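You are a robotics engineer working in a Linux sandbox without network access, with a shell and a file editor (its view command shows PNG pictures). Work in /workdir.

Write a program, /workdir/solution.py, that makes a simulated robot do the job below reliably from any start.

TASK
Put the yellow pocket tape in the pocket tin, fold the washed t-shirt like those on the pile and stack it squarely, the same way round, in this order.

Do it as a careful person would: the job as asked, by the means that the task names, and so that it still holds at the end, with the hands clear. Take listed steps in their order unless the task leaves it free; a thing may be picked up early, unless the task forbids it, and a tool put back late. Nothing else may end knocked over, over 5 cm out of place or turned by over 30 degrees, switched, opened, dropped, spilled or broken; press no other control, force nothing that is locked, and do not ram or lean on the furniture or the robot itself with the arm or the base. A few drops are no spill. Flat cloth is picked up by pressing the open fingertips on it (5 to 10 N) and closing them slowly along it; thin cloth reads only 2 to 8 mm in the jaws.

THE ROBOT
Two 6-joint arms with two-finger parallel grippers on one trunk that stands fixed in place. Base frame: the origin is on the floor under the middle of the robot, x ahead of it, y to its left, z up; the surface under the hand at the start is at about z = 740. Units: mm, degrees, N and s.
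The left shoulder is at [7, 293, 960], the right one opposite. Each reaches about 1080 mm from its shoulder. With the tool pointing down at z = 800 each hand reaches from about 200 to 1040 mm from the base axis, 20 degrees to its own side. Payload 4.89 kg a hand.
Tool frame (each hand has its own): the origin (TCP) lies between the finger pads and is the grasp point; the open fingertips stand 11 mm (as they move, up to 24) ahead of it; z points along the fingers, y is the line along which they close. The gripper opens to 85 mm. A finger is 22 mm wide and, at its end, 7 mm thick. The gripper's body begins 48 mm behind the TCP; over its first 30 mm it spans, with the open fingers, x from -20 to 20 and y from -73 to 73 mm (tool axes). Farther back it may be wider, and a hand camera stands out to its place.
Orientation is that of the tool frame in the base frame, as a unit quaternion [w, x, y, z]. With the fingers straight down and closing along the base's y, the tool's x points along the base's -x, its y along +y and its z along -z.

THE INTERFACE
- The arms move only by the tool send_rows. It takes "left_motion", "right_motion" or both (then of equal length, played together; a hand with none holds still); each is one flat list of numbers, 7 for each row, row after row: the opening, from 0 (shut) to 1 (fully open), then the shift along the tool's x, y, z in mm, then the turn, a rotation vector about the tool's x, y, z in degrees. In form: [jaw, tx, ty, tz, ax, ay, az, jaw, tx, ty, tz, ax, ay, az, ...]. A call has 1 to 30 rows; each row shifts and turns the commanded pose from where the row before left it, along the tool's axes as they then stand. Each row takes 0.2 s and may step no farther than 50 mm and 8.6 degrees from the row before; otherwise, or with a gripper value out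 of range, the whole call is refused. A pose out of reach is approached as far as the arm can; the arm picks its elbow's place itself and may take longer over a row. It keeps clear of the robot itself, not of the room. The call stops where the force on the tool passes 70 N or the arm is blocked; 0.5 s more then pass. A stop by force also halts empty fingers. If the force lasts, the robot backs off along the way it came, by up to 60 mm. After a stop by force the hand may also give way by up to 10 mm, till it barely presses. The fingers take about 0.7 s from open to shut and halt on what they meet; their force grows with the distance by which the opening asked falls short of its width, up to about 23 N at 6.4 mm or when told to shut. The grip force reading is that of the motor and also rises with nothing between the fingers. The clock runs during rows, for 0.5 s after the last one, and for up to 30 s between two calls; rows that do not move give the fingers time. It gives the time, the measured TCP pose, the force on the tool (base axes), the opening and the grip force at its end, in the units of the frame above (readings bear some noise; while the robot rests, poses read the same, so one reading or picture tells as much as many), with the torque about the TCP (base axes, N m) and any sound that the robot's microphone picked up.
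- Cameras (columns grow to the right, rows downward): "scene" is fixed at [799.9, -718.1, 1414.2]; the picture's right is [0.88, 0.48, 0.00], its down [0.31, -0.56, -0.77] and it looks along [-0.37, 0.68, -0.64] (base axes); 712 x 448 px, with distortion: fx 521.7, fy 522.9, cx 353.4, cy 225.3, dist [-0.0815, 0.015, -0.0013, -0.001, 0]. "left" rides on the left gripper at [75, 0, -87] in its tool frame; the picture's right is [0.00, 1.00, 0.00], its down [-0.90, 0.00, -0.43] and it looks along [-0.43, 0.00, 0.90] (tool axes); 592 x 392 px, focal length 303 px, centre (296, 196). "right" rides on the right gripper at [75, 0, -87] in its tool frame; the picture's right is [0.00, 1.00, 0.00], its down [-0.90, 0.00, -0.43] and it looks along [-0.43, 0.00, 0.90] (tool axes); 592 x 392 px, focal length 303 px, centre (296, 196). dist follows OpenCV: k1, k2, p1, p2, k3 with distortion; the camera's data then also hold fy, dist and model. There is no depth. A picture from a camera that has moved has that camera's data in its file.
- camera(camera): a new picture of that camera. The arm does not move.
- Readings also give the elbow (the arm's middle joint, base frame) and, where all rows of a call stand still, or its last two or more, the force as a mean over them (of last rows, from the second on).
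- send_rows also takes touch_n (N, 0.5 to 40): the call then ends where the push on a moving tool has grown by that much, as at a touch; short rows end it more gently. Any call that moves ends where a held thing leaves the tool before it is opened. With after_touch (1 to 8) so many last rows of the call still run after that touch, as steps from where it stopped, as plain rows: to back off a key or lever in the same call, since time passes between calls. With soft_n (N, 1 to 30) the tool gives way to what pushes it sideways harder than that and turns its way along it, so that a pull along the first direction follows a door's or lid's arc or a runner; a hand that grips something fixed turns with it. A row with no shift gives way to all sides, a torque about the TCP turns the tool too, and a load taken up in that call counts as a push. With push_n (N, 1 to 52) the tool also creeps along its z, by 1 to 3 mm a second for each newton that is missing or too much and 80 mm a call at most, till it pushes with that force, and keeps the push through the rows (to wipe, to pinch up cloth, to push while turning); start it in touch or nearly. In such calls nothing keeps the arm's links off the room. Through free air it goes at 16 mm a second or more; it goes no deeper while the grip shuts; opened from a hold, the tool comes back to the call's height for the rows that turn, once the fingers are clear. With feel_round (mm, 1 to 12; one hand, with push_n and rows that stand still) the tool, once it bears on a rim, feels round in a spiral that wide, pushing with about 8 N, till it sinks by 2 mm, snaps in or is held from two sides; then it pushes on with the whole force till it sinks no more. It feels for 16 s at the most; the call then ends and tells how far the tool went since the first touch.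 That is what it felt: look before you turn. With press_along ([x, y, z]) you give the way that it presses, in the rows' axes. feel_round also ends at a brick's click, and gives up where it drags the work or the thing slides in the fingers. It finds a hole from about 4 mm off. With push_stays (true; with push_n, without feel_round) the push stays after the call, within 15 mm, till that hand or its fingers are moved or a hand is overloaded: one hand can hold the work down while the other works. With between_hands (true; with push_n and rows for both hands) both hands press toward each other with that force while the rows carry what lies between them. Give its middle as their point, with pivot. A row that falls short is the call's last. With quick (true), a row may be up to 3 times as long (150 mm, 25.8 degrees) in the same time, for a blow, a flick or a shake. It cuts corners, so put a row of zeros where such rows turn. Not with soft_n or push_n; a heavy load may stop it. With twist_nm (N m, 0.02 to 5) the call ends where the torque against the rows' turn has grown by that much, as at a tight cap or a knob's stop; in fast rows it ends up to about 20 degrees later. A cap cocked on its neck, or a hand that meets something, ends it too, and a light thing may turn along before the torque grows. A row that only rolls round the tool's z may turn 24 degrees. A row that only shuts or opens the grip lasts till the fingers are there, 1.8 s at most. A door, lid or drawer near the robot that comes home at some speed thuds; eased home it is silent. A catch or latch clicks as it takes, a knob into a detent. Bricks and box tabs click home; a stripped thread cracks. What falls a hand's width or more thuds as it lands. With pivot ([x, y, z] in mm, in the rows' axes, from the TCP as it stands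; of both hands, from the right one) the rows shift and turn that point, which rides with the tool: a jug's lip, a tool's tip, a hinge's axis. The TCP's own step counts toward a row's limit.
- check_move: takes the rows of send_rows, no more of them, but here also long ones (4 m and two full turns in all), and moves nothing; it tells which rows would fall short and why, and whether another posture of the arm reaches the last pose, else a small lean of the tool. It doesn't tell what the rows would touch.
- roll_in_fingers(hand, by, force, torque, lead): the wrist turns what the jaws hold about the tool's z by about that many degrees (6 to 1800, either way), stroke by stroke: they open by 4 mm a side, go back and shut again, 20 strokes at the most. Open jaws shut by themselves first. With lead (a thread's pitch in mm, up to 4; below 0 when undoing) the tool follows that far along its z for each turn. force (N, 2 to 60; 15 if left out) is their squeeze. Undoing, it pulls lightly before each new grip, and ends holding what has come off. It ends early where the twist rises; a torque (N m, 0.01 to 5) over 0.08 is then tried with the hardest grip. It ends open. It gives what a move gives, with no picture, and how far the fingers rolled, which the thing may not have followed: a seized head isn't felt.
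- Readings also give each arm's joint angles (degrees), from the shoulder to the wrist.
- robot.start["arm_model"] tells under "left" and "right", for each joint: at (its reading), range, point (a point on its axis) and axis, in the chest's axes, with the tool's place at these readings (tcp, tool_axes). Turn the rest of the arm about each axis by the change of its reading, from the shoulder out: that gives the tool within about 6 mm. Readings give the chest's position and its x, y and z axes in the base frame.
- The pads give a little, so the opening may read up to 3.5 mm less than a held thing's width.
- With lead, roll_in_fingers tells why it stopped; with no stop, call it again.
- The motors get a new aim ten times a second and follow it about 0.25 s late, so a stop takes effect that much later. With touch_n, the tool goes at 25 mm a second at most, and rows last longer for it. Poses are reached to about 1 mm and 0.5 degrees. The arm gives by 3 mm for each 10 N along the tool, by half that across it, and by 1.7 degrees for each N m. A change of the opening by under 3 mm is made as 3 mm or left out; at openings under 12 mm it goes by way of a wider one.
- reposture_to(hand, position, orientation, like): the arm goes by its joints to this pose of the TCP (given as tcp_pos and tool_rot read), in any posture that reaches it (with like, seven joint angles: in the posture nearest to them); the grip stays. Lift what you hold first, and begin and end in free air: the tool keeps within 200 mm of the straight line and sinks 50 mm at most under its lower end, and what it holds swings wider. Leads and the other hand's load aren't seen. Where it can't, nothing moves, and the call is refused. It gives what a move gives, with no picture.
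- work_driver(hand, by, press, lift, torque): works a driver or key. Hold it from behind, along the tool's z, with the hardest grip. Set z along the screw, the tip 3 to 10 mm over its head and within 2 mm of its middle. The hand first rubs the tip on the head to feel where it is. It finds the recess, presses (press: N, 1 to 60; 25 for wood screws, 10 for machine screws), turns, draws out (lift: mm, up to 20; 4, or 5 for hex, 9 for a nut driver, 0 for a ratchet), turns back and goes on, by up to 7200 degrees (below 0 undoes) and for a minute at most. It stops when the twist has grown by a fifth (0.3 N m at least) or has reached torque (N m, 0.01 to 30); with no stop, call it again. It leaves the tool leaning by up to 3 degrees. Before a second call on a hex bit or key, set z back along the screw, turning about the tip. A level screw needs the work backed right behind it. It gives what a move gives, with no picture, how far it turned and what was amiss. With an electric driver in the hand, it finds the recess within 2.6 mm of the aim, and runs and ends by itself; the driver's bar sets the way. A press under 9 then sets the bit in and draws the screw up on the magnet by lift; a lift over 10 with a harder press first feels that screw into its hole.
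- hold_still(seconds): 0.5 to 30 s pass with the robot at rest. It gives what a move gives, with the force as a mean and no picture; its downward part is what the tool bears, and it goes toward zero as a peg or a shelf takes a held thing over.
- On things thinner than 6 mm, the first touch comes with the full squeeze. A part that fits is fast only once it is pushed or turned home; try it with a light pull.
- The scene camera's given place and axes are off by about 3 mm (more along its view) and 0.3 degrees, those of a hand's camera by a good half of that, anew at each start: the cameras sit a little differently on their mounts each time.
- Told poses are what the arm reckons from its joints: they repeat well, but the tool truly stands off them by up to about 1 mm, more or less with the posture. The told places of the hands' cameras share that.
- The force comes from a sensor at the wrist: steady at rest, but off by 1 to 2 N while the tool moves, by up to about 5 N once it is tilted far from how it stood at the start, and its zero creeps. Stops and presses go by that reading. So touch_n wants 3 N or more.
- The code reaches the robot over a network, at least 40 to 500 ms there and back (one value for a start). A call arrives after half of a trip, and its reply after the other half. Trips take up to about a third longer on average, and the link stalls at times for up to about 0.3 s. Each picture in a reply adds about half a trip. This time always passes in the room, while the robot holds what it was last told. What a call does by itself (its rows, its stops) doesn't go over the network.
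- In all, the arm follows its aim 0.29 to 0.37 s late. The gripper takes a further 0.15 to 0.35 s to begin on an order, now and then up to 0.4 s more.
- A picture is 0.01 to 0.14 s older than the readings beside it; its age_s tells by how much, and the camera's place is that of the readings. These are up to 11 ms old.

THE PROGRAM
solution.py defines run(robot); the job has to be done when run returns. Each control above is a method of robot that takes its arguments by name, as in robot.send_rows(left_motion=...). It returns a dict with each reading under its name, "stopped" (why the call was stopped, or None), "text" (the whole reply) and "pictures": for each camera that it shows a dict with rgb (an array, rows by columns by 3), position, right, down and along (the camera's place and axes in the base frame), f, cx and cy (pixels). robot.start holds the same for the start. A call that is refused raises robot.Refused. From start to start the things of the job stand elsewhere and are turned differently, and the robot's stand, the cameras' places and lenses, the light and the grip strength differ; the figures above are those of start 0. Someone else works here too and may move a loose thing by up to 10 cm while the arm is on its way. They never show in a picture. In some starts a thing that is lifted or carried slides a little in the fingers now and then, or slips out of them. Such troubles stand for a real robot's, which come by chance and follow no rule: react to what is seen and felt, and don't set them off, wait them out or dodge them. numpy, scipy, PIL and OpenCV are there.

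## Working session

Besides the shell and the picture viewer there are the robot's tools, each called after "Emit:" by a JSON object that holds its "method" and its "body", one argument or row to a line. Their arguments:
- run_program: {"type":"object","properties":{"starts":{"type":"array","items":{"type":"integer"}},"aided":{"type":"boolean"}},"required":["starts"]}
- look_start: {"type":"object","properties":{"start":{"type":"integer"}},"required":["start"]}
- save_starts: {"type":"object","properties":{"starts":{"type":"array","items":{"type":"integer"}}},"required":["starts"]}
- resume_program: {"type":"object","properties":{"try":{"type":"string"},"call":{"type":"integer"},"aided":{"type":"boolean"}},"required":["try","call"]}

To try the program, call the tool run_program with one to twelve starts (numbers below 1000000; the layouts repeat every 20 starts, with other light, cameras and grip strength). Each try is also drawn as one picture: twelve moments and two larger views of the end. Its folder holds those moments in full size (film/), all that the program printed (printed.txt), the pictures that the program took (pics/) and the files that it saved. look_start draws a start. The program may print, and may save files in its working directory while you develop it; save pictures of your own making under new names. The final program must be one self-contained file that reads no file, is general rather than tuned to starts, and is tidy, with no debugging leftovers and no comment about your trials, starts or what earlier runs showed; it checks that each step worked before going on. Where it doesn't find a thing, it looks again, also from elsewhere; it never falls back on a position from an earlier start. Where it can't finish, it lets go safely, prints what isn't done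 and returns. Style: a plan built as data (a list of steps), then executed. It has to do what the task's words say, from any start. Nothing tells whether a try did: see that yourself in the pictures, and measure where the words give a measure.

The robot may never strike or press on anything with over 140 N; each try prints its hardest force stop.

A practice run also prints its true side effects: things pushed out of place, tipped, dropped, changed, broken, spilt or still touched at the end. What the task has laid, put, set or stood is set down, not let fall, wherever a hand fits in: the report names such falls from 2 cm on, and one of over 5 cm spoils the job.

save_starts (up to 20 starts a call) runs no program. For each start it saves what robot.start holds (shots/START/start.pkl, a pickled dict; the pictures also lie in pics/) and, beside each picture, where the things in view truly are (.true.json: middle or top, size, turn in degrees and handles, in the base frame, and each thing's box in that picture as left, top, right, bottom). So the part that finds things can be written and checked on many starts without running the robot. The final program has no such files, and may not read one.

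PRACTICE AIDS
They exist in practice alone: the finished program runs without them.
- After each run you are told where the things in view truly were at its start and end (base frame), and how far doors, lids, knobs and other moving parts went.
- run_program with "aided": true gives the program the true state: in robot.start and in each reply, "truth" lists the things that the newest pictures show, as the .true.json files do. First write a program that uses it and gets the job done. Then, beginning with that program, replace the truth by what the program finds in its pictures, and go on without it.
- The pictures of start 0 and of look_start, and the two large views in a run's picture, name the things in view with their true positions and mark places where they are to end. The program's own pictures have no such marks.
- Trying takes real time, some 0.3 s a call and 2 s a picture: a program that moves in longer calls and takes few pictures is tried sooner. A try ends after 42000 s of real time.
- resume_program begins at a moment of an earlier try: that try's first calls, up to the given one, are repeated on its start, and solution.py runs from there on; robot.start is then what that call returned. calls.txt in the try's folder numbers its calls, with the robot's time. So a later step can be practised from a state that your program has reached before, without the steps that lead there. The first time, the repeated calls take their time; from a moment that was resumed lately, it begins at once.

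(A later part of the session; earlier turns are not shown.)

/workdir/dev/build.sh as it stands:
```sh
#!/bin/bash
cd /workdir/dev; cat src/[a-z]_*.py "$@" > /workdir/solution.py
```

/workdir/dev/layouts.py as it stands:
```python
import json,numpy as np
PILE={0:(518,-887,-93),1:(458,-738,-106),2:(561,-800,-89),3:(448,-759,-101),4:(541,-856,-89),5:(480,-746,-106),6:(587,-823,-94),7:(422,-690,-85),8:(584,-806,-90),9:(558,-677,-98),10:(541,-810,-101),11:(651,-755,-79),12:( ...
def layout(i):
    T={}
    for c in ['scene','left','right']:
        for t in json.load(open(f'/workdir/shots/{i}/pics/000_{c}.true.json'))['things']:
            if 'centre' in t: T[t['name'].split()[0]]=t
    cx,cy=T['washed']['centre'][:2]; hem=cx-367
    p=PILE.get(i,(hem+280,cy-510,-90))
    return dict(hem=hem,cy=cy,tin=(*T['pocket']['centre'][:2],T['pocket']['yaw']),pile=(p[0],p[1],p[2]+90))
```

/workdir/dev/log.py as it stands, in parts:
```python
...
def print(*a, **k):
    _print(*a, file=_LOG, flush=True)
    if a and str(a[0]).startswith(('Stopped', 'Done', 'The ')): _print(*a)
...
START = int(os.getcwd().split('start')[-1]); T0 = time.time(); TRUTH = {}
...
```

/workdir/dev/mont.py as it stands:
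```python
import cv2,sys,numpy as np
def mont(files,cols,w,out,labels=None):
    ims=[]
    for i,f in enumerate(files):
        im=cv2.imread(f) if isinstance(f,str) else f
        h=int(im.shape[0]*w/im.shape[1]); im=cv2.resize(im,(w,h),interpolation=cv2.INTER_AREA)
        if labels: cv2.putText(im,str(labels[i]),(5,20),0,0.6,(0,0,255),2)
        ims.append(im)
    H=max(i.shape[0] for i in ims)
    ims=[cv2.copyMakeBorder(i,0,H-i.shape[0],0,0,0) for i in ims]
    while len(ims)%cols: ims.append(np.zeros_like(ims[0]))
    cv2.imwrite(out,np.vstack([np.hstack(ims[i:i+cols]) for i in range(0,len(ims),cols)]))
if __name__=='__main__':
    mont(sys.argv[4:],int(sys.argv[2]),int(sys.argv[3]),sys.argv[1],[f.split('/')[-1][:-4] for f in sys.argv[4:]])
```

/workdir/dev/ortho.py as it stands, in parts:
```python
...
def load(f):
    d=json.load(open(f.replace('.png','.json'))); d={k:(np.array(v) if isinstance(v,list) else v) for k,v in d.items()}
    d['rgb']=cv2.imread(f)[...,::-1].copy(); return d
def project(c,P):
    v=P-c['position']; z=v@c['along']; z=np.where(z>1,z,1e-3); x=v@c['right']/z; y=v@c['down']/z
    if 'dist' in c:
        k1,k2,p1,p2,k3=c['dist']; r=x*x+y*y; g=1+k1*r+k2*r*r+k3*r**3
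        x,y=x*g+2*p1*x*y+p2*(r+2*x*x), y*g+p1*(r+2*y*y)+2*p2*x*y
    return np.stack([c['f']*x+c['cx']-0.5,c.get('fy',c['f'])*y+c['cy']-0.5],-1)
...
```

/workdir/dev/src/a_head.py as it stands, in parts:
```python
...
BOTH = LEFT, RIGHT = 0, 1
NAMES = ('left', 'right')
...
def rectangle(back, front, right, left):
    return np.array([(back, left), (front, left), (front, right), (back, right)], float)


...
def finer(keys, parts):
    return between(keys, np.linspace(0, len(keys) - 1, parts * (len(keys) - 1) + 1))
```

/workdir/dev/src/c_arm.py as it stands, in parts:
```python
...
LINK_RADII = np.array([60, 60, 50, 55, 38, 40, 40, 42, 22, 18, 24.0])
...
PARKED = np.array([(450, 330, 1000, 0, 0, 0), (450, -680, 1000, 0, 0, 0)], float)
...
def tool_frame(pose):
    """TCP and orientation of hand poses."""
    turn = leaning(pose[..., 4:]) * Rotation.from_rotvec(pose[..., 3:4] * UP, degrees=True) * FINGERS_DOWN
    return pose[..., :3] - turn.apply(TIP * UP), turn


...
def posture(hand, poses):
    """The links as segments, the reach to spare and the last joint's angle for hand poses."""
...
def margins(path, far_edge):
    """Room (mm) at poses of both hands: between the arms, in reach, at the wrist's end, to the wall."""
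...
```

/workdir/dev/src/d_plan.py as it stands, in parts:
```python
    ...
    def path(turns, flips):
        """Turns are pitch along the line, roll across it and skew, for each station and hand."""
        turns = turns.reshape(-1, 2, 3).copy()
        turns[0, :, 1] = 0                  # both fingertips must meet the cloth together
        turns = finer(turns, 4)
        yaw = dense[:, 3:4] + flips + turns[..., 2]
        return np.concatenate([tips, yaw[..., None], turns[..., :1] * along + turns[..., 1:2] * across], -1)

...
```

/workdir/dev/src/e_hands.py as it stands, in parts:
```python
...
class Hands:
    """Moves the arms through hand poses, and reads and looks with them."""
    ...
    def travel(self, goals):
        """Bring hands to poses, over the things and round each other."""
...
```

Emit:
{"method": "run_program", "body": {
  "starts": [1,2,4,6,14,16],
  "aided": true
}}

```text
start 1: the program ran to its end; ended at 177 s after 81 calls; force stops 0; side effects: wj crew pile was pushed out of place; picture: runs/010_start1/film.png
truly, at the start (base frame, mm): yellow pocket tape middle [288.0, 157.0, 753.0], turned -133.0 degrees; pocket tin top [535.0, 206.0, 743.0], turned -91.0 degrees; washed orange crew t-shirt middle [605.0, -190.0, 742.0], its own corners (two of the hem, then the upper outer ends) [[238.0, 59.0, 742.0], [238.0, -439.0, 742.0], [787.0, -552.0, 741.0], [787.0, 172.0, 741.0]], the middle of its top edge [918.0, -190.0, 742.0], 100% lying open; pocket tin middle [535.0, 206.0, 754.0], turned -1.0 degrees
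truly, at the end (base frame, mm): yellow pocket tape middle [535.0, 206.0, 757.0], turned 179.0 degrees; pocket tin top [535.0, 206.0, 743.0], turned -91.0 degrees; washed orange crew t-shirt middle [502.0, -376.0, 814.0], its own corners (two of the hem, then the upper outer ends) [[637.0, -311.0, 805.0], [591.0, -501.0, 803.0], [588.0, -419.0, 805.0], [572.0, -355.0, 806.0]], the middle of its top edge [682.0, -420.0, 800.0], 32% lying open; pocket tin middle [535.0, 206.0, 754.0], turned -1.0 degrees
Stopped: the pile is not to be seen

start 2: the program ran to its end; ended at 72 s after 22 calls; force stops 0; side effects: none; picture: runs/010_start2/film.png
truly, at the start (base frame, mm): yellow pocket tape middle [413.0, 112.0, 753.0], turned -76.0 degrees; pocket tin top [571.0, 213.0, 743.0], turned -98.0 degrees; washed orange crew t-shirt middle [655.0, -240.0, 742.0], its own corners (two of the hem, then the upper outer ends) [[288.0, 9.0, 742.0], [288.0, -489.0, 742.0], [837.0, -602.0, 741.0], [837.0, 122.0, 741.0]], the middle of its top edge [968.0, -240.0, 742.0], 100% lying open; pocket tin middle [571.0, 213.0, 754.0], turned -8.0 degrees
truly, at the end (base frame, mm): yellow pocket tape middle [571.0, 209.0, 757.0], turned -8.0 degrees; pocket tin top [571.0, 213.0, 743.0], turned -98.0 degrees; washed orange crew t-shirt middle [655.0, -240.0, 742.0], its own corners (two of the hem, then the upper outer ends) [[288.0, 9.0, 742.0], [288.0, -489.0, 742.0], [837.0, -602.0, 741.0], [837.0, 122.0, 741.0]], the middle of its top edge [968.0, -240.0, 742.0], 100% lying open; pocket tin middle [571.0, 213.0, 754.0], turned -8.0 degrees
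Stopped: an arm fell short of its aim

start 4: the program ran to its end; ended at 53 s after 25 calls; force stops 0; side effects: wj crew tee is still touched; picture: runs/010_start4/film.png
truly, at the start (base frame, mm): yellow pocket tape middle [400.0, 119.0, 753.0], turned 66.0 degrees; pocket tin top [659.0, 160.0, 743.0], turned -73.0 degrees; washed orange crew t-shirt middle [705.0, -290.0, 742.0], its own corners (two of the hem, then the upper outer ends) [[338.0, -41.0, 742.0], [338.0, -539.0, 742.0], [888.0, -652.0, 741.0], [887.0, 72.0, 741.0]], the middle of its top edge [1019.0, -290.0, 742.0], 100% lying open; pocket tin middle [659.0, 160.0, 754.0], turned 17.0 degrees
truly, at the end (base frame, mm): yellow pocket tape middle [658.0, 159.0, 757.0], turned 17.0 degrees; pocket tin top [659.0, 160.0, 743.0], turned -73.0 degrees; washed orange crew t-shirt middle [706.0, -287.0, 747.0], its own corners (two of the hem, then the upper outer ends) [[343.0, -72.0, 742.0], [335.0, -508.0, 742.0], [884.0, -632.0, 741.0], [904.0, 12.0, 741.0]], the middle of its top edge [1019.0, -273.0, 742.0], 92% lying open; pocket tin middle [659.0, 160.0, 754.0], turned 17.0 degrees
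Stopped: an arm fell short of its aim

start 6: the program ran to its end; ended at 46 s after 22 calls; force stops 0; side effects: none; picture: runs/010_start6/film.png
truly, at the start (base frame, mm): yellow pocket tape middle [337.0, 211.0, 753.0], turned 11.0 degrees; pocket tin top [566.0, 151.0, 743.0], turned -115.0 degrees; washed orange crew t-shirt middle [655.0, -240.0, 742.0], its own corners (two of the hem, then the upper outer ends) [[288.0, 9.0, 742.0], [288.0, -489.0, 742.0], [837.0, -602.0, 741.0], [837.0, 122.0, 741.0]], the middle of its top edge [968.0, -240.0, 742.0], 100% lying open; pocket tin middle [566.0, 151.0, 754.0], turned -25.0 degrees
truly, at the end (base frame, mm): yellow pocket tape middle [565.0, 149.0, 757.0], turned 64.0 degrees; pocket tin top [566.0, 151.0, 743.0], turned -115.0 degrees; washed orange crew t-shirt middle [655.0, -240.0, 742.0], its own corners (two of the hem, then the upper outer ends) [[288.0, 9.0, 742.0], [288.0, -489.0, 742.0], [837.0, -602.0, 741.0], [837.0, 122.0, 741.0]], the middle of its top edge [968.0, -240.0, 742.0], 100% lying open; pocket tin middle [566.0, 151.0, 754.0], turned -25.0 degrees
Stopped: an arm fell short of its aim

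start 14: the program ran to its end; ended at 45 s after 22 calls; force stops 0; side effects: none; picture: runs/010_start14/film.png
truly, at the start (base frame, mm): yellow pocket tape middle [480.0, 58.0, 753.0], turned -176.0 degrees; pocket tin top [663.0, 204.0, 743.0], turned -120.0 degrees; washed orange crew t-shirt middle [705.0, -240.0, 742.0], its own corners (two of the hem, then the upper outer ends) [[338.0, 9.0, 742.0], [338.0, -489.0, 742.0], [888.0, -602.0, 741.0], [887.0, 122.0, 741.0]], the middle of its top edge [1019.0, -240.0, 742.0], 100% lying open; pocket tin middle [663.0, 204.0, 754.0], turned -30.0 degrees
truly, at the end (base frame, mm): yellow pocket tape middle [663.0, 204.0, 757.0], turned -120.0 degrees; pocket tin top [663.0, 204.0, 743.0], turned -120.0 degrees; washed orange crew t-shirt middle [705.0, -240.0, 742.0], its own corners (two of the hem, then the upper outer ends) [[338.0, 9.0, 742.0], [338.0, -489.0, 742.0], [888.0, -602.0, 741.0], [887.0, 122.0, 741.0]], the middle of its top edge [1019.0, -240.0, 742.0], 100% lying open; pocket tin middle [663.0, 204.0, 754.0], turned -30.0 degrees
Stopped: stopped in row 13 (left hand): the arm was blocked (arm near the other arm); the commanded pose is now the measured one

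start 16: the program ran to its end; ended at 70 s after 22 calls; force stops 0; side effects: none; picture: runs/010_start16/film.png
truly, at the start (base frame, mm): yellow pocket tape middle [402.0, 119.0, 753.0], turned -151.0 degrees; pocket tin top [558.0, 258.0, 743.0], turned -96.0 degrees; washed orange crew t-shirt middle [705.0, -190.0, 742.0], its own corners (two of the hem, then the upper outer ends) [[338.0, 59.0, 742.0], [338.0, -439.0, 742.0], [887.0, -552.0, 741.0], [887.0, 172.0, 741.0]], the middle of its top edge [1018.0, -190.0, 742.0], 100% lying open; pocket tin middle [558.0, 258.0, 754.0], turned -6.0 degrees
truly, at the end (base frame, mm): yellow pocket tape middle [558.0, 257.0, 757.0], turned -96.0 degrees; pocket tin top [558.0, 258.0, 743.0], turned -96.0 degrees; washed orange crew t-shirt middle [705.0, -190.0, 742.0], its own corners (two of the hem, then the upper outer ends) [[338.0, 59.0, 742.0], [338.0, -439.0, 742.0], [887.0, -552.0, 741.0], [887.0, 172.0, 741.0]], the middle of its top edge [1018.0, -190.0, 742.0], 100% lying open; pocket tin middle [558.0, 258.0, 754.0], turned -6.0 degrees
Stopped: an arm fell short of its aim
```

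```bash
cd /workdir/runs; for k in 2 4 6 14 16; do echo == $k; grep -A30 PLAN 010_start$k/log.txt | grep -v "^   cloth" | cut -c1-330; done; echo; grep -A70 PLAN 010_start1/log.txt | cut -c1-260
```

```text
== 2
   PLAN strip [ 886.3  339.5 -110. ] spot [ 467.1 -506.4    1.2] args (array([ 287.5, -241.4,   -0.1]), array([571.6, 211.5,  -7.6]), array([ 559.5, -804.5,    1.2]), 800.0, Edges(near=np.float64(280.0), far=np.float64(1045.0), left=np.float64(490.0)))
 71.7 ( 231) _follow<travel<pinch<fold<fold_sides     | [341 -67 863   0  -4   0] F[0 0 0] w41.9 | [ 913 -116  876    0    5    0] F[0 0 0] w42.2 
   !! left hand out of reach, approached as far as the arm can: row 12 (row 12: the arm would meet the other arm; short by 18.0 mm and 0.0 degrees)
   !! right hand out of reach, approached as far as the arm can: row 12 (row 12: the arm would meet the other arm; short by 10.0 mm and 0.0 degrees)
Stopped: an arm fell short of its aim
Not done: fold the sides of the shirt under; check the side folds; slide the pile within reach of both hands; fold the shirt across onto the pile; look at the stack; views; slide the pile back to its place; take the hands clear
== 4
   PLAN strip [399.6  10.  -30. ] spot [ 459.8 -498.3    0.8] args (array([ 336.5, -292. ,    0.3]), array([657.2, 161.2,  17.5]), array([ 541.5, -857.2,    0.8]), 800.0, Edges(near=np.float64(300.0), far=np.float64(1095.0), left=np.float64(445.0)))
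 46.2 ( 135) _follow<travel<pinch<fold<fold_sides     | [ 364 -142  774    0  -22    0] F[ 0 -1  0] w42.5 | [ 970 -139  774    0   22    0] F[-1  0  2] w42.5 
 47.4 ( 143) _follow<pinch<fold<fold_sides            | [ 366 -142  749    0  -23    0] F[0 0 0] w42.5 | [ 971 -138  749    0   22    0] F[-1  1  0] w42.5 
 51.6 ( 229) grip<pinch<fold<fold_sides               | [ 364 -142  746    0  -22   -1] F[ 0 -1  7] w3.7 | [ 974 -139  746    0   22    0] F[-4  1  8] w3.1 
 53.0 ( 263) _follow<fold<fold_sides                  | [ 366 -139  786   -3  -21    1] F[ 1 -1 -1] w3.7 | [ 972 -176  784   -3   23   -2] F[-2  1  1] w3.1 
   !! left hand out of reach, approached as far as the arm can: row 4 (row 4: the arm would meet the other arm; short by 17.0 mm and 2.0 degrees)
   !! right hand out of reach, approached as far as the arm can: row 4 (row 4: the arm would meet the other arm; short by 22.0 mm and 2.0 degrees)
Stopped: an arm fell short of its aim
Not done: fold the sides of the shirt under; check the side folds; slide the pile within reach of both hands; fold the shirt across onto the pile; look at the stack; views; slide the pile back to its place; take the hands clear
== 6
   PLAN strip [842. 460. -90.] spot [ 529.  -419.7   -4.2] args (array([ 286.5, -240.7,   -0.2]), array([565.6, 149.7, -25.4]), array([ 584.5, -824.8,   -4.2]), 800.0, Edges(near=np.float64(280.0), far=np.float64(1045.0), left=np.float64(495.0)))
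 46.4 ( 139) _follow<travel<pinch<fold<fold_sides     | [342 -69 864   0  -1   0] F[1 0 0] w42.5 | [ 912 -118  876    0    5    0] F[0 0 0] w43.1 
   !! left hand out of reach, approached as far as the arm can: row 12 (row 12: the arm would meet the other arm; short by 19.0 mm and 1.0 degrees)
   !! right hand out of reach, approached as far as the arm can: row 12 (row 12: the arm would meet the other arm; short by 11.0 mm and 0.0 degrees)
Stopped: an arm fell short of its aim
Not done: fold the sides of the shirt under; check the side folds; slide the pile within reach of both hands; fold the shirt across onto the pile; look at the stack; views; slide the pile back to its place; take the hands clear
== 14
   PLAN strip [415.5  55.  -35. ] spot [ 477.8 -510.2    4. ] args (array([ 338.6, -238.4,   -0.1]), array([663.4, 205.3, -30.1]), array([ 516.9, -788.2,    4. ]), 800.0, Edges(near=np.float64(300.0), far=np.float64(1100.0), left=np.float64(495.0)))
 44.8 ( 133) _follow<travel<pinch<fold<fold_sides     | [428 -38 864   0   3   0] F[0 0 0] w42.5 | [ 935 -161  908    0   13    0] F[1 0 0] w42.5 stopped in row 13 (left hand): the arm was blocked (arm near the other arm); the commanded pose is now the mea
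   !! left hand out of reach, approached as far as the arm can: row 13 (row 13: the arm would meet the other arm; short by 13.0 mm and 1.0 degrees)
   !! right hand out of reach, approached as far as the arm can: row 13 (row 13: the arm would meet the other arm; short by 22.0 mm and 1.0 degrees)
Stopped: stopped in row 13 (left hand): the arm was blocked (arm near the other arm); the commanded pose is now the measured one
Not done: fold the sides of the shirt under; check the side folds; slide the pile within reach of both hands; fold the shirt across onto the pile; look at the stack; views; slide the pile back to its place; take the hands clear
== 16
   PLAN strip [ 897.   414.8 -100. ] spot [ 501.5 -435.1   -5.3] args (array([ 337.7, -186.6,   -0.1]), array([559.3, 260.1,  -6. ]), array([ 532.4, -699.1,   -5.3]), 800.0, Edges(near=np.float64(300.0), far=np.float64(1095.0), left=np.float64(545.0)))
 70.3 ( 214) _follow<travel<pinch<fold<fold_sides     | [369 -33 842   0  -3   0] F[0 0 0] w42.6 | [972 -37 835   0  23   0] F[0 0 0] w42.6 
   !! left hand out of reach, approached as far as the arm can: row 15 (row 15: the arm would meet the other arm; short by 8.0 mm and 0.0 degrees)
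Stopped: an arm fell short of its aim
Not done: fold the sides of the shirt under; check the side folds; slide the pile within reach of both hands; fold the shirt across onto the pile; look at the stack; views; slide the pile back to its place; take the hands clear

   PLAN strip [806. 460. -90.] spot [ 530.9 -386.3  -15.6] args (array([ 236. , -188.4,    0. ]), array([534.5, 207.8,  -0.9]), array([ 458.2, -739.8,  -15.6]), 800.0, Edges(near=np.float64(280.0), far=np.float64(995.0), left=np.float64(545.0)))
 50.6 ( 140) _follow<travel<pinch<fold<fold_sides     | [266 -38 770   0   0   0] F[ 0 -1  1] w42.5 | [870 -38 770   0   0   0] F[0 0 0] w42.9 
 52.1 ( 148) _follow<pinch<fold<fold_sides            | [265 -39 745   0   0   0] F[ 0 -2  0] w42.5 | [871 -38 745   0   0   0] F[0 0 0] w42.9 
 60.8 ( 366) grip<pinch<fold<fold_sides               | [266 -39 742   0   0   0] F[0 0 6] w3.9 | [871 -38 742   0   0   0] F[-2 -1  7] w4.3 
 65.9 ( 479) _follow<fold<fold_sides                  | [ 362  -24 1268  -45    6    7] F[ 0 -2 -1] w3.9 | [ 789 -452 1264  -45   12    7] F[-2  0 -2] w4.3 
   cloth  {'centre': [602.0, -266.0, 1083.0], 'top_z': 1281.0, 'own_corners': [[353.0, 8.0, 1192.0], [339.0, -9.0, 881.0], [731.0, -397.0, 765.0], [748.0, -388.0, 1071.0]], 'lies_open': 0.09, 'neck': [815.0, -488.0, 1131.0]}
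 72.6 ( 617) _follow<fold<fold_sides                  | [ 873  430 1268  -92   23    1] F[ 2 -1  0] w3.9 | [ 850 -174 1271  -92   25    6] F[-1 -1 -1] w4.3 
   cloth  {'centre': [859.0, 88.0, 1085.0], 'top_z': 1284.0, 'own_corners': [[892.0, 457.0, 1194.0], [862.0, 455.0, 881.0], [841.0, -96.0, 768.0], [880.0, -101.0, 1081.0]], 'lies_open': 0.09, 'neck': [845.0, -218.0, 1133.0]}
 80.9 ( 772) _follow<fold<fold_sides                  | [ 680  431 1006  -92    4    0] F[ 0 -2  0] w3.9 | [ 657 -173 1005  -92    4    2] F[-1  0  0] w3.9 
   cloth  {'centre': [678.0, 89.0, 851.0], 'top_z': 1019.0, 'own_corners': [[699.0, 458.0, 930.0], [736.0, 454.0, 742.0], [841.0, -85.0, 742.0], [680.0, -100.0, 812.0]], 'lies_open': 0.3, 'neck': [637.0, -218.0, 872.0]}
 86.8 ( 901) _follow<fold<fold_sides                  | [947 431 750 -90   0   0] F[-1 -1  2] w3.9 | [ 949 -175  751  -90    4    2] F[-1  1  0] w4.3 
   cloth  {'centre': [814.0, 89.0, 747.0], 'top_z': 765.0, 'own_corners': [[886.0, 456.0, 752.0], [755.0, 453.0, 741.0], [859.0, -79.0, 741.0], [771.0, -97.0, 745.0]], 'lies_open': 0.56, 'neck': [814.0, -220.0, 742.0]}
 89.5 ( 971) grip<release<fold<fold_sides             | [948 431 749 -90   0   0] F[ 0 -1  1] w33.5 | [ 949 -175  751  -90    4    2] F[-1  0  0] w34.3 
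 91.2 (1004) _follow<withdraw<release<fold<fold_sides | [948 431 809 -90   0   0] F[ 0 -1  0] w33.9 | [ 947 -177  811  -90    4    2] F[ 0 -1  0] w34.3 
 95.7 (1018) _follow<travel<look<find<check_strip     | [948 430 809 -90   0   0] F[ 0 -1  1] w33.5 | [ 755  -80 1149    0   -1    7] F[0 0 0] w34.3 
   found side-folded shirt [808.2 458.5 -89.6] 
   cloth  {'centre': [813.0, 89.0, 746.0], 'top_z': 764.0, 'own_corners': [[883.0, 455.0, 750.0], [756.0, 453.0, 741.0], [859.0, -79.0, 741.0], [770.0, -97.0, 745.0]], 'lies_open': 0.56, 'neck': [813.0, -220.0, 742.0]}
101.5 (1031) _follow<travel<look<find<see_pile<fetch_pile | [948 430 809 -90   0   0] F[0 0 0] w33.9 | [ 586 -763 1094    0  -14    0] F[0 0 0] w34.3 
   found pile [ 457.6 -740.   -15.2] [([458.0, -738.0, 789.0], -16.0, 0), ([464.0, -745.0, 769.0], -15.0, 0), ([470.0, -737.0, 749.0], -18.0, 0)]
106.9 (1042) _follow<travel<slide_pile<fetch_pile     | [948 430 809 -90   0   0] F[ 0 -1  1] w33.5 | [ 419 -914  829 -105    0    0] F[0 0 0] w85.0 
108.8 (1046) _follow<move<slide_pile<fetch_pile       | [ 418 -913  754 -105    0    0] F[0 0 0] w85.0 
110.5 (1048) _follow<move<slide_pile<fetch_pile       | [ 418 -914  734 -105    0    0] F[0 0 0] w85.0 
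112.1 (1053) _follow<move<slide_pile<fetch_pile       | [ 423 -892  734 -105    0    0] F[ 0 -3  0] w85.0 
117.0 (1080) _follow<move<slide_pile<fetch_pile       | [ 497 -536  735 -105    0    0] F[-1 -2  0] w85.0 
119.1 (1086) _follow<move<slide_pile<fetch_pile       | [ 491 -560  834 -105    0    0] F[ 0  0 -1] w85.0 
123.8 (1094) _follow<travel<look<find<see_pile<slide_pile< | [948 430 809 -90   0   0] F[ 0 -1  1] w33.5 | [ 658 -408 1094    0  -14    0] F[ 0  0 -1] w85.0 
   found pile [ 529.1 -380.7  -13.1] [([529.0, -379.0, 789.0], -14.0, 0), ([536.0, -387.0, 769.0], -13.0, 0), ([540.0, -388.0, 749.0], -15.0, 0)]
133.1 (1117) _follow<travel<pinch<fold<fold_onto_pile | [920 139 772   0   2   0] F[ 0 -2  1] w42.9 | [700 137 773   0   2   0] F[-1  0  0] w42.9 
134.6 (1136) _follow<pinch<fold<fold_onto_pile        | [921 139 749   1   2   0] F[ 0 -1  1] w42.9 | [701 137 748   1   2   0] F[0 0 0] w42.9 
138.5 (1256) grip<pinch<fold<fold_onto_pile           | [922 139 744   1   2   0] F[-1 -1  8] w7.4 | [702 138 745   1   2   0] F[-1  0  8] w7.4 
142.9 (1377) _follow<fold<fold_onto_pile              | [ 921  140 1136    0   18  -21] F[1 0 1] w6.6 | [ 699  138 1135    0   10    9] F[ 0  0 -1] w7.0 
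   cloth  {'centre': [818.0, 136.0, 979.0], 'top_z': 1157.0, 'own_corners': [[939.0, 142.0, 834.0], [744.0, 153.0, 827.0], [794.0, 153.0, 882.0], [833.0, 142.0, 886.0]], 'lies_open': 0.08, 'neck': [821.0, 107.0, 793.0]}
149.6 (1527) _follow<fold<fold_onto_pile              | [ 734 -315 1196   77   46  -26] F[2 0 0] w5.9 | [ 685 -531 1192   77    3    3] F[ 0  0 -1] w6.2 
   cloth  {'centre': [712.0, -426.0, 1038.0], 'top_z': 1213.0, 'own_corners': [[707.0, -340.0, 892.0], [670.0, -510.0, 878.0], [693.0, -450.0, 928.0], [705.0, -396.0, 957.0]], 'lies_open': 0.08, 'neck': [732.0, -408.0, 859.0]}
158.7 (1729) _follow<fold<fold_onto_pile              | [ 382 -233  825   77   20   -3] F[2 0 2] w5.1 | [ 332 -449  823   77    3    1] F[ 1 -1  0] w6.2 
   cloth  {'centre': [501.0, -376.0, 814.0], 'top_z': 840.0, 'own_corners': [[637.0, -311.0, 805.0], [591.0, -501.0, 803.0], [588.0, -419.0, 806.0], [571.0, -355.0, 806.0]], 'lies_open': 0.32, 'neck': [682.0, -420.0, 800.0]}
161.2 (1802) grip<release<fold<fold_onto_pile         | [ 382 -232  825   77   20   -3] F[ 2 -1  1] w33.9 | [ 332 -448  823   77    3    1] F[ 0 -1  0] w34.3 
162.9 (1814) _follow<withdraw<release<fold<fold_onto_pile | [ 369 -231  883   77   20   -3] F[ 1 -1  0] w33.9 | [ 329 -449  884   77    3    1] F[ 0  0 -1] w34.3 
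166.8 (1820) _follow<travel<look<find<see_pile        | [ 449  330 1002    0    0    0] F[ 0 -1  1] w33.9 | [ 658 -400 1096    0  -14    0] F[0 0 0] w34.3 
   found pile None [([529.0, -379.0, 789.0], -14.0, 0), ([536.0, -387.0, 769.0], -13.0, 0), ([540.0, -388.0, 749.0], -15.0, 0)]
169.1 (1827) _follow<travel<look<find<see_pile        | [ 449  330 1002    0    0    0] F[ 0 -1  1] w33.9 | [ 657 -400 1174    0  -14    0] F[0 0 0] w34.3 
   found pile None [([529.0, -379.0, 789.0], -14.0, 0), ([536.0, -387.0, 769.0], -13.0, 0)]
172.7 (1834) _follow<travel<look<find<see_pile        | [ 449  330 1002    0    0    0] F[ 0 -1  1] w33.9 | [ 652 -572 1174  -30  -12    7] F[0 1 0] w34.3 
   found pile None []
176.1 (1842) _follow<travel<look<find<see_pile        | [ 449  330 1002    0    0    0] F[-1 -1  1] w33.9 | [ 653 -227 1173   30  -12   -7] F[0 0 0] w34.3 
   found pile None []
Stopped: the pile is not to be seen
Not done: look at the stack; views; slide the pile back to its place; take the hands clear
```

```bash
cd /workdir/runs/010_start1/pics; ls | grep png | tr '\n' ' '; cd /workdir; cat > dev/show.py <<'E'
import sys,glob,re,numpy as np,cv2
sys.path.insert(0,'/workdir/dev')
from mont import mont
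run=sys.argv[1]; cols=int(sys.argv[2]); w=int(sys.argv[3])
fs=[glob.glob(f'/workdir/runs/{run}/pics/{n}*.png')[0] for n in sys.argv[4:]]
mont(fs,cols,w,'/workdir/dev/a.png',[f.split('/')[-1][:-4] for f in fs])
E
cat runs/010_start1/calls.txt | grep -n camera | cut -c1-80 | tail -30 | tr '\n' ';'
```

```text
000_left.png 000_right.png 000_scene.png 002_left.png 003_right.png 006_left.png 007_right.png 010_left.png 012_left.png 024_left.png 027_left.png 035_scene.png 036_left.png 037_right.png 040_scene.png 041_left.png 042_right.png 046_scene.png 047_left.png 048_right.png 051_scene.png 052_left.png 053_right.png 058_right.png 061_right.png 072_right.png 079_scene.png 080_left.png 081_right.png 083_scene.png 084_left.png 085_right.png 089_scene.png 090_left.png 091_right.png 095_right.png 098_right.png 100_right.png 102_right.png 19:19 38.3 s camera;21:21 41.1 s camera;26:26 66.1 s camera;27:27 66.5 s camera;28:28 66.8 s camera;30:30 72.8 s camera;31:31 73.2 s camera;32:32 73.5 s camera;35:35 81.2 s camera;36:36 81.5 s camera;37:37 81.8 s camera;39:39 87.1 s camera;40:40 87.4 s camera;41:41 87.7 s camera;45:45 95.9 s camera;47:47 101.7 s camera;55:55 124.0 s camera;60:60 143.1 s camera;61:61 143.4 s camera;62:62 143.8 s camera;64:64 149.8 s camera;65:65 150.1 s camera;66:66 150.5 s camera;69:69 158.9 s camera;70:70 159.3 s camera;71:71 159.6 s camera;75:75 167.0 s camera;77:77 169.4 s camera;79:79 172.9 s camera;81:81 176.3 s camera;
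```

```bash
cd /workdir; python3 dev/show.py 010_start1 3 560 046 047 048 051 058 083 089 095 098
```

```text
(no output)
```

View /workdir/dev/a.png

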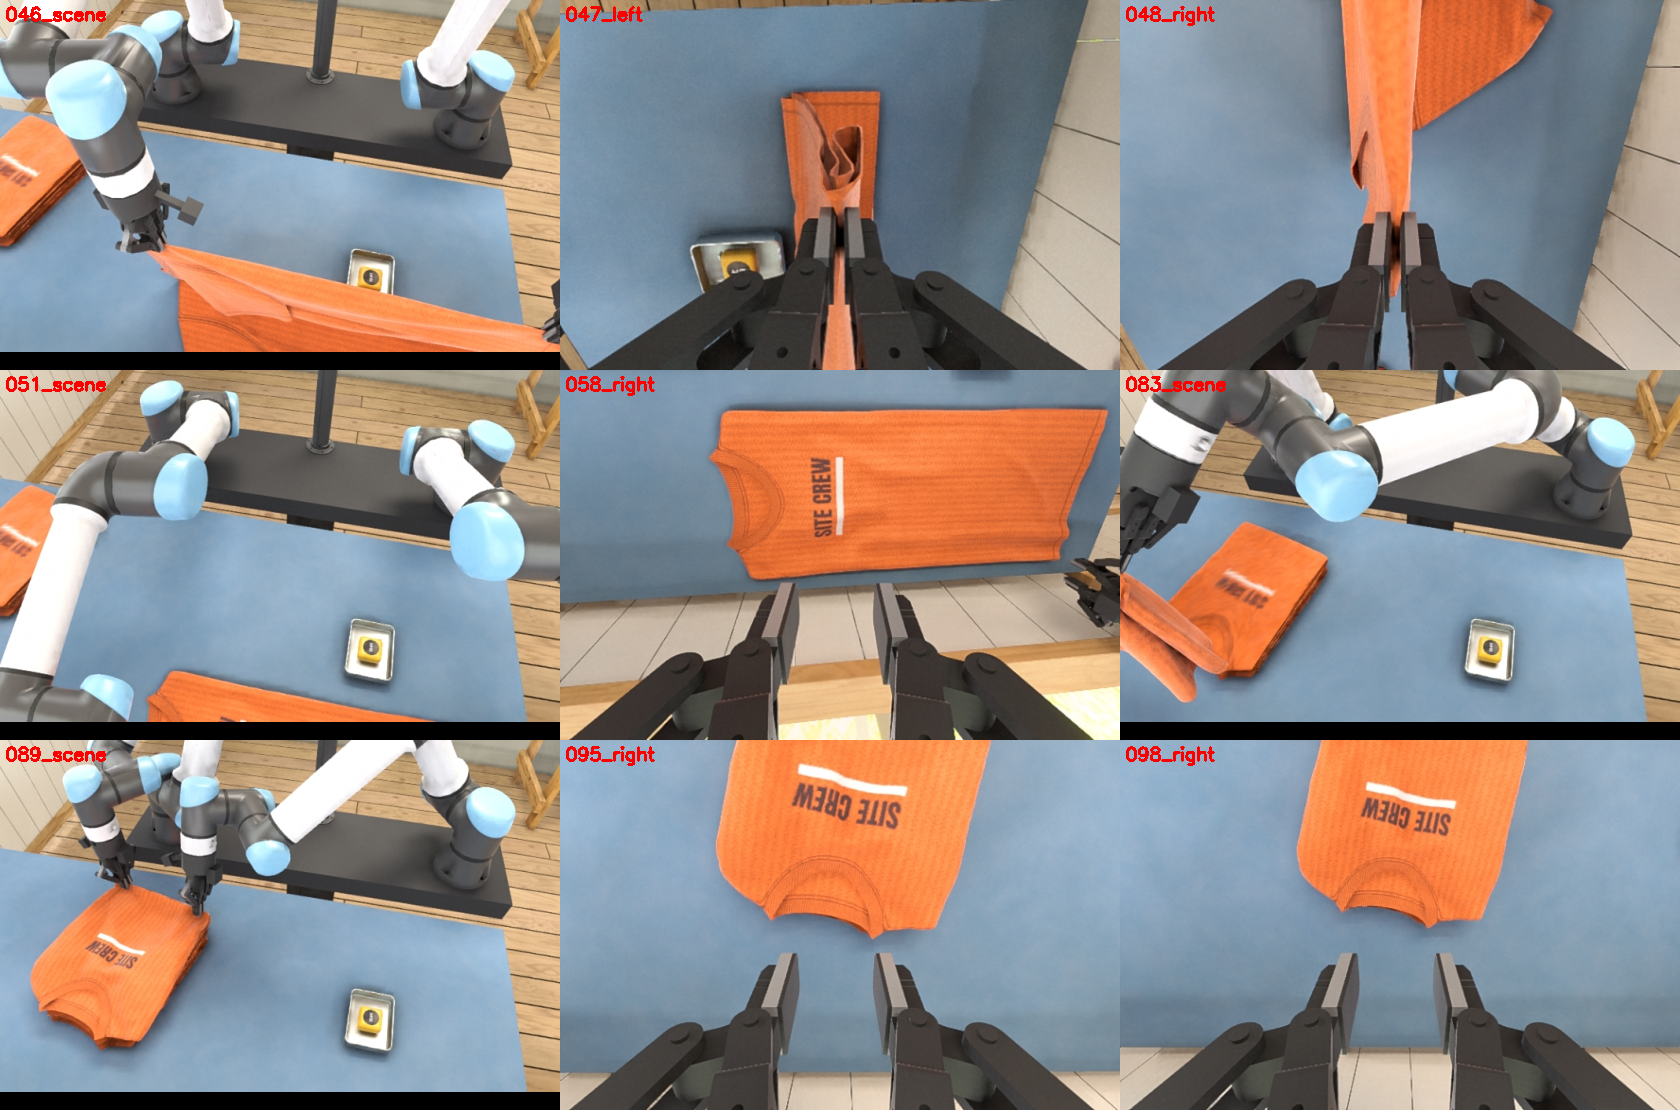

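```bash
cd /workdir; ls runs/010_start1/film; cat > dev/meas.py <<'E'
import sys,glob,numpy as np,cv2
sys.path.insert(0,'/workdir/dev')
from ortho import load,project
def unit(a): return np.array([np.cos(np.radians(a)),np.sin(np.radians(a))])
def framed(f,pose,z,s0,s1,w,res=1.25,boxes=(),label=''):
    """ortho in a thing's frame: up = along, left = left"""
    c=load(f); S,T=np.meshgrid(np.arange(s1,s0,-res),np.arange(w,-w,-res),indexing='ij')
    P=np.array(pose[:2])+S[...,None]*unit(pose[2])+T[...,None]*unit(pose[2]+90)
    uv=project(c,np.concatenate([P,np.full(S.shape+(1,),z)],-1)).astype(np.float32)
    im=cv2.remap(c['rgb'][...,::-1].copy(),uv[...,0],uv[...,1],cv2.INTER_CUBIC)
    px=lambda s,t:(int(round((w-t)/res)),int(round((s1-s)/res)))
    for (a,b,r,l),col in boxes: cv2.rectangle(im,px(a,r),px(b,l),col,1)
    cv2.putText(im,label,(3,14),0,0.5,(255,255,255),1)
    return im
E
python3 - <<'E'
import sys; sys.path.insert(0,'/workdir/dev')
from meas import *
from mont import mont
d='/workdir/runs/010_start1/pics/'
a=framed(d+'058_right.png',(806,460,-90),748,-40,740,200,1.25,[((0,700,-140,140),(0,255,0))])
B=[((-186,186,-143,143),(0,255,0))]
ims=[a]+[framed(d+f,(529,-379,-14),z,-390,390,200,1.25,B) for f,z in (('072_right.png',795),('098_right.png',810),('100_right.png',810),('102_right.png',810))]
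cv2.imwrite('/workdir/dev/a.png',np.hstack(ims))
E
```

```text
00_0s.png
01_20s.png
02_34s.png
03_61s.png
04_73s.png
05_81s.png
06_87s.png
07_102s.png
08_124s.png
09_143s.png
10_159s.png
11_177s.png
```

View /workdir/dev/a.png

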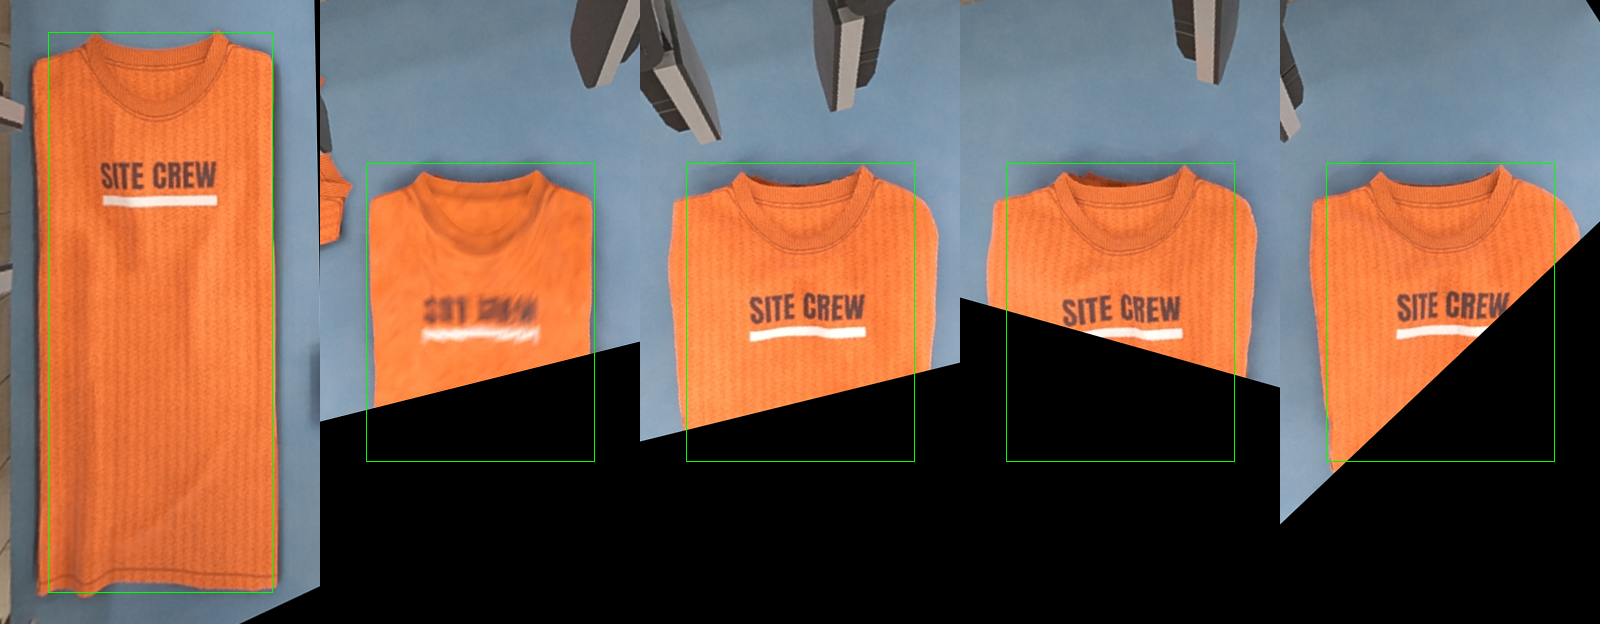

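View /workdir/runs/010_start1/film.png

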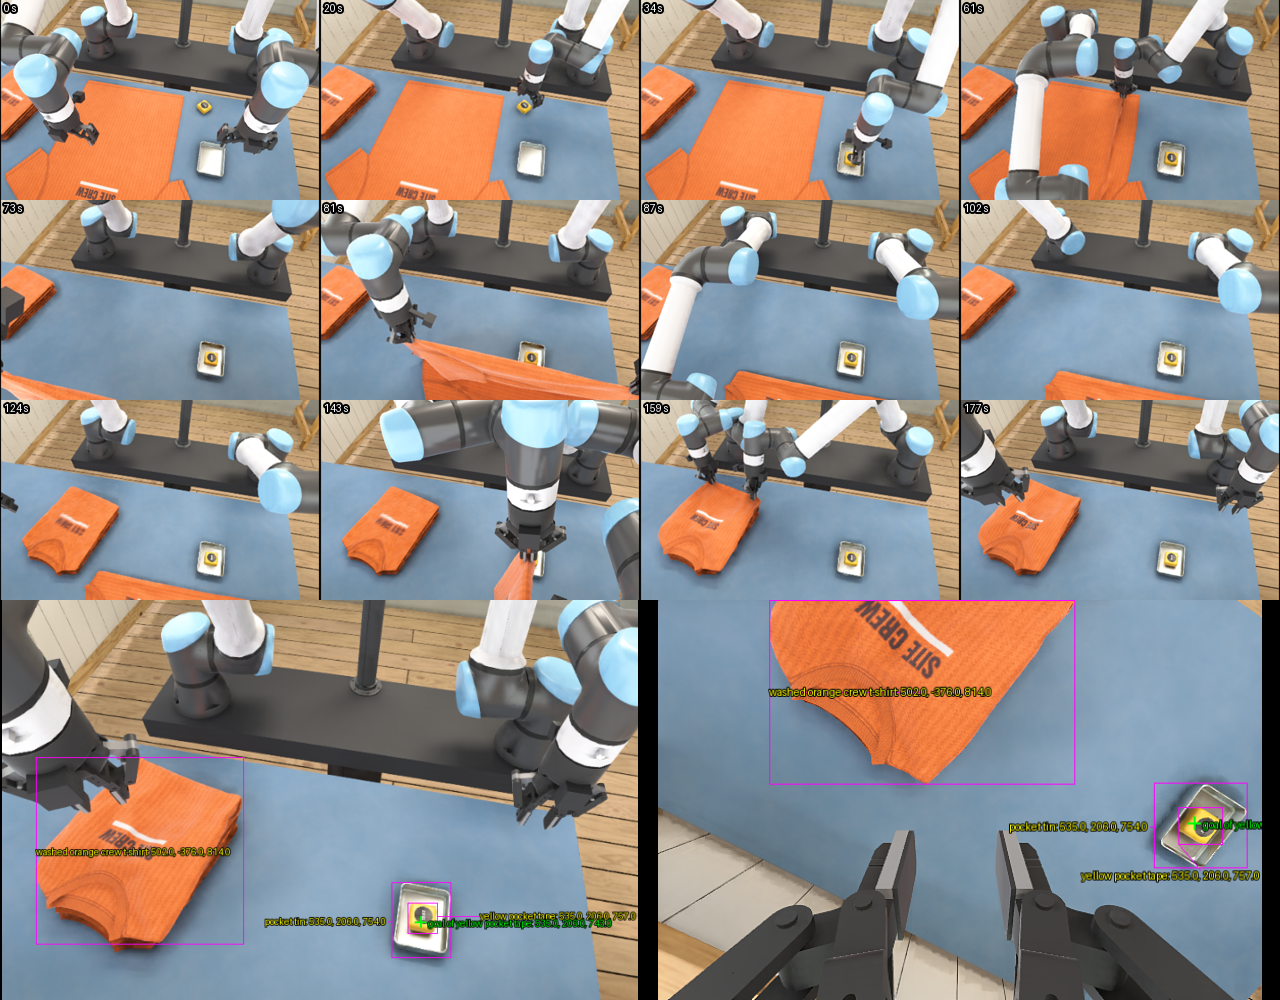

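```bash
cd /workdir/dev; cat geo.py | head -70; cat > t.py <<'E'
import pickle
exec(''.join(open(f'/workdir/dev/src/{f}.py').read() for f in ('a_head','b_vision','c_arm','d_plan')))
np.set_printoptions(linewidth=200,suppress=True,precision=0)
def gaps(first,second):
    points = first[:, :, None, 0] + np.linspace(0, 1, 41)[:, None] * np.diff(first, axis=2)
    way = np.diff(second, axis=2)[:, None, None, :, 0]
    offset = points[:, :, :, None] - second[:, None, None, :, 0]
    part = np.clip((offset * way).sum(-1) / (way * way).sum(-1), 0, 1)
    distance = np.linalg.norm(offset - part[..., None] * way, axis=-1).min(2)
    return (distance - LINK_RADII[:, None] - LINK_RADII)
for P in ([[341,-67,863,0,-4,0],[913,-116,876,0,5,0]],[[366,-139,786,-3,-21,1],[972,-176,784,-3,23,-2]],[[428,-38,864,0,3,0],[935,-161,908,0,13,0]],[[369,-33,842,0,-3,0],[972,-37,835,0,23,0]],[[266,-38,860,0,0,0],[870,-38,860,0,0,0]],[[382,-233,825,77,20,-3],[332,-449,823,77,3,1]]):
    P=np.array([P],float); A=[posture(h,P[:,h])[0] for h in BOTH]; G=gaps(*A)[0]
    o=np.argsort(G.ravel())[:5]; print(margins(P,1100)[0],[(int(i//11),int(i%11),round(G.ravel()[i])) for i in o])
s=pickle.load(open('/workdir/shots/2/start.pkl','rb'))
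for j in s['arm_model']['left']['joints'] if 'joints' in s['arm_model']['left'] else s['arm_model']['left'].items(): print(j)
E
python3 t.py
```

```text
import numpy as np, sys
from layouts import layout
def unit(d):
    a=np.radians(d); return np.stack([np.cos(a),np.sin(a)],-1)
def reach(hand,p,z,lean):
    base=np.array([60,420 if hand=='l' else -420.]); el=np.radians(lean-67.5)
    h=z-960-262*np.sin(el); r=np.sqrt(816.5**2-h*h)+262*np.cos(el)
    return np.hypot(r,134)-np.linalg.norm(p-base,axis=-1)
def rect(c,ang,a,b):
    u,n=unit(ang),unit(ang+90)
    return np.stack([c+i*np.asarray(a)[...,None]/2*u+j*np.asarray(b)[...,None]/2*n for i,j in ((1,1),(-1,1),(-1,-1),(1,-1))],-2)
def sep(P,Q):
    P,Q=np.broadcast_arrays(P,Q); best=np.full(P.shape[:-2],-1e9)
    for A,B in ((P,Q),(Q,P)):
        for k in range(4):
            d=A[...,(k+1)%4,:]-A[...,k,:]; n=np.stack([d[...,1],-d[...,0]],-1); n/=np.linalg.norm(n,axis=-1,keepdims=True)
            best=np.maximum(best,((B-A[...,k:k+1,:])*n[...,None,:]).sum(-1).min(-1))
    return best
def solve(L,over=30,lean=55,thmax=-20,verbose=True):
    hem,cy=L['hem'],L['cy']; p=np.array(L['pile'][:2],float); ph=L['pile'][2]; u,n=unit(ph),unit(ph+90)
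    X,Y,T=[g.ravel() for g in np.meshgrid(hem+np.arange(100,640,15.),np.arange(-600,500,20.),np.arange(-115,thmax+1,5.))]
    C=np.stack([X,Y],-1); U,N=unit(T),unit(T+90); S=rect(C+8*U,T,700,290)
    m=np.min([sep(S,rect(np.array(L['tin'][:2]),L['tin'][2],130,100))-10,S[...,0].min(-1)-hem+35,hem+762-S[...,0].max(-1),
      reach('l',C-302*U+111*N,1291,lean),reach('r',C+302*U+111*N,1291,lean),reach('l',C-302*U+143*N,780,30),reach('r',C+302*U+143*N,780,30),
      reach('l',C-302*U-143*N,1037,45),reach('l',C+113*N,768,25),reach('r',C-113*N,768,25),(C-302*U-143*N)[:,0]-200],0)
    k=m>-30; C,T,S,m=C[k],T[k],S[k],m[k]; best=(-1e9,)
    for a in np.arange(0,400,20.):
        for b in np.arange(0,700,20.):
            w=p-a*u+b*n; q=p-a*u
            mm=min(reach('l',w+180*u+113*n,1190,lean),reach('l',w-180*u+113*n,835,35),rect(w,ph,372,286)[:,0].min()-hem+35+over+50*0,rect(q,ph,372,286)[:,0].min()-hem+35+over+30)
            if mm<best[0] or mm<-60: continue
            s=np.minimum(np.minimum(m,sep(S,rect((w+q)/2+7*u,ph,390,296+b))-10),mm); i=s.argmax()
            if s[i]>best[0]: best=(s[i],a,b,w,C[i],T[i])
    return best
if __name__=='__main__':
  for over,lean,thmax in ((30,55,-20),(70,60,-10)):
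    print(over,lean,thmax)
    for i in range(20):
        L=layout(i); r=solve(L,over,lean,thmax); print(i,L['hem'],L['cy'],'margin %.0f a %d b %d'%r[:3],np.round(r[3]),'strip',r[4],r[5])
[ 38. 329. 382. 743.  24. 482. 199.] [(6, 3, 38), (7, 3, 44), (6, 2, 51), (7, 2, 57), (10, 2, 118)]
[ 32. 225. 401. 643.  73. 485. 181.] [(7, 3, 32), (7, 2, 42), (6, 3, 45), (6, 2, 55), (5, 3, 74)]
[ 92. 325. 399. 680.  47. 491. 195.] [(7, 3, 92), (6, 3, 94), (7, 2, 105), (6, 2, 107), (5, 3, 169)]
[ 30. 315. 394. 726.  21. 470. 181.] [(6, 3, 30), (7, 3, 35), (6, 2, 44), (7, 2, 49), (10, 3, 106)]
[ 74. 268. 365. 820.  14. 466. 231.] [(6, 2, 74), (7, 2, 77), (6, 3, 77), (7, 3, 85), (8, 2, 106)]
[ 53. 241. 114. 759.  26. 170. 782.] [(10, 10, 53), (7, 1, 78), (10, 7, 82), (10, 1, 84), (6, 1, 89)]
('at', [11.39, 2.97, 0.0, 99.84, 102.85, 89.99, 11.37])
('range', [[-170.0, 170.0], [-95.0, 112.0], [0.0, 0.0], [2.0, 164.0], [-66.0, 273.0], [-170.0, 170.0], [-175.0, 175.0]])
('point', [[60.0, 420.0, 0.0], [32.8, 284.7, 0.0], [32.8, 284.7, 0.0], [80.2, 408.8, 424.4], [454.9, 333.3, 337.5], [429.8, 208.8, 337.5], [527.9, 189.0, 237.6]])
('axis', [[0.0, 0.0, -1.0], [0.1975, 0.9803, 0.0], [0.0, 0.0, 0.0], [0.1975, 0.9803, 0.0], [-0.1975, -0.9803, 0.0], [0.9803, -0.1975, 0.0007], [-0.0007, 0.0002, 1.0]])
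('slides', [False, False, False, False, False, False, False])
('tcp', [528.0, 189.0, 95.5])
('tool_axes', [[-1.0, 0.0004, -0.0007], [0.0004, 1.0, -0.0002], [0.0007, -0.0002, -1.0]])
```

```bash
cd /workdir/dev; cat > x3.py <<'E'
def run(robot):
    import re
    rng = np.random.default_rng(START); hands = Hands(robot); hands.travel(dict(enumerate(PARKED))); out = []
    while len(out) < 220:
        n = 400
        span = rng.choice([605, 220], n, p=[.55, .45])
        th = np.where(span > 300, rng.uniform(-60, 5, n), rng.uniform(-190, -65, n))
        rows = np.c_[rng.uniform(250, 850, n), rng.uniform(-620, 200, n), 742 + 500 * rng.random(n) ** 2, th]
        half = np.c_[unit(th) * span[:, None] / 2, np.zeros(n)]
        tips = np.stack([rows[:, :3] - half, rows[:, :3] + half], 1)
        flips = np.where(span[:, None] > 300, 0, rng.choice([0, 180], (n, 2)))
        lean = rng.normal(0, 1, (n, 2, 2)) * (12 + (rows[:, 2] - 742) / 30)[:, None, None]
        P = np.concatenate([tips, (th[:, None] + flips)[..., None], lean], -1)
        M = margins(P, 2000)
        for p in P[(M[:, 0] > -25) & (M[:, 0] < 0) & (M[:, 1:].min(1) > 10) & (np.abs(lean).max((1, 2)) < 55)][:8]:
            D = rng.normal(0, 1, (40, 2, 6)) * [60, 60, 30, 8, 10, 10]
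            Q = p + D; m = margins(Q, 2000); ok = (m[:, 1:].min(1) > 10) & (m[:, 0] > 75) & (Q[..., 2].min(1) > 742)
            if not ok.any(): continue
            q = Q[ok][np.argmin(np.abs(D[ok]).sum((1, 2)))]
            path = np.concatenate([[hands.poses], [[PARKED[0], (PARKED[1] + q[1]) / 2]], [[PARKED[0], q[1]]], [[(PARKED[0] + q[0]) / 2, q[1]]], finer([q, p], 26)])
            if margins(finer(path[:5], 8), 2000).min() < 5 or margins(finer(path[:5], 8), 2000)[:, 0].min() < 55: continue
            mo = {}
            for h in BOTH:
                tcp, turn = tool_frame(path[:, h]); back = turn[:-1].inv()
                mo[NAMES[h] + '_motion'] = np.round(np.c_[np.ones(30), back.apply(np.diff(tcp, axis=0)), (back * turn[1:]).as_rotvec(degrees=True)], 3).ravel().tolist()
            try: text = robot.check_move(**mo)['text']
            except robot.Refused as e: print('refused', e); continue
            out.append((path, text))
            if len(out) < 6: print(text)
    pickle.dump(out, open('gaps.pkl', 'wb')); print('Done', len(out))
E
./build.sh log.py x3.py
```

```text
(no output)
```

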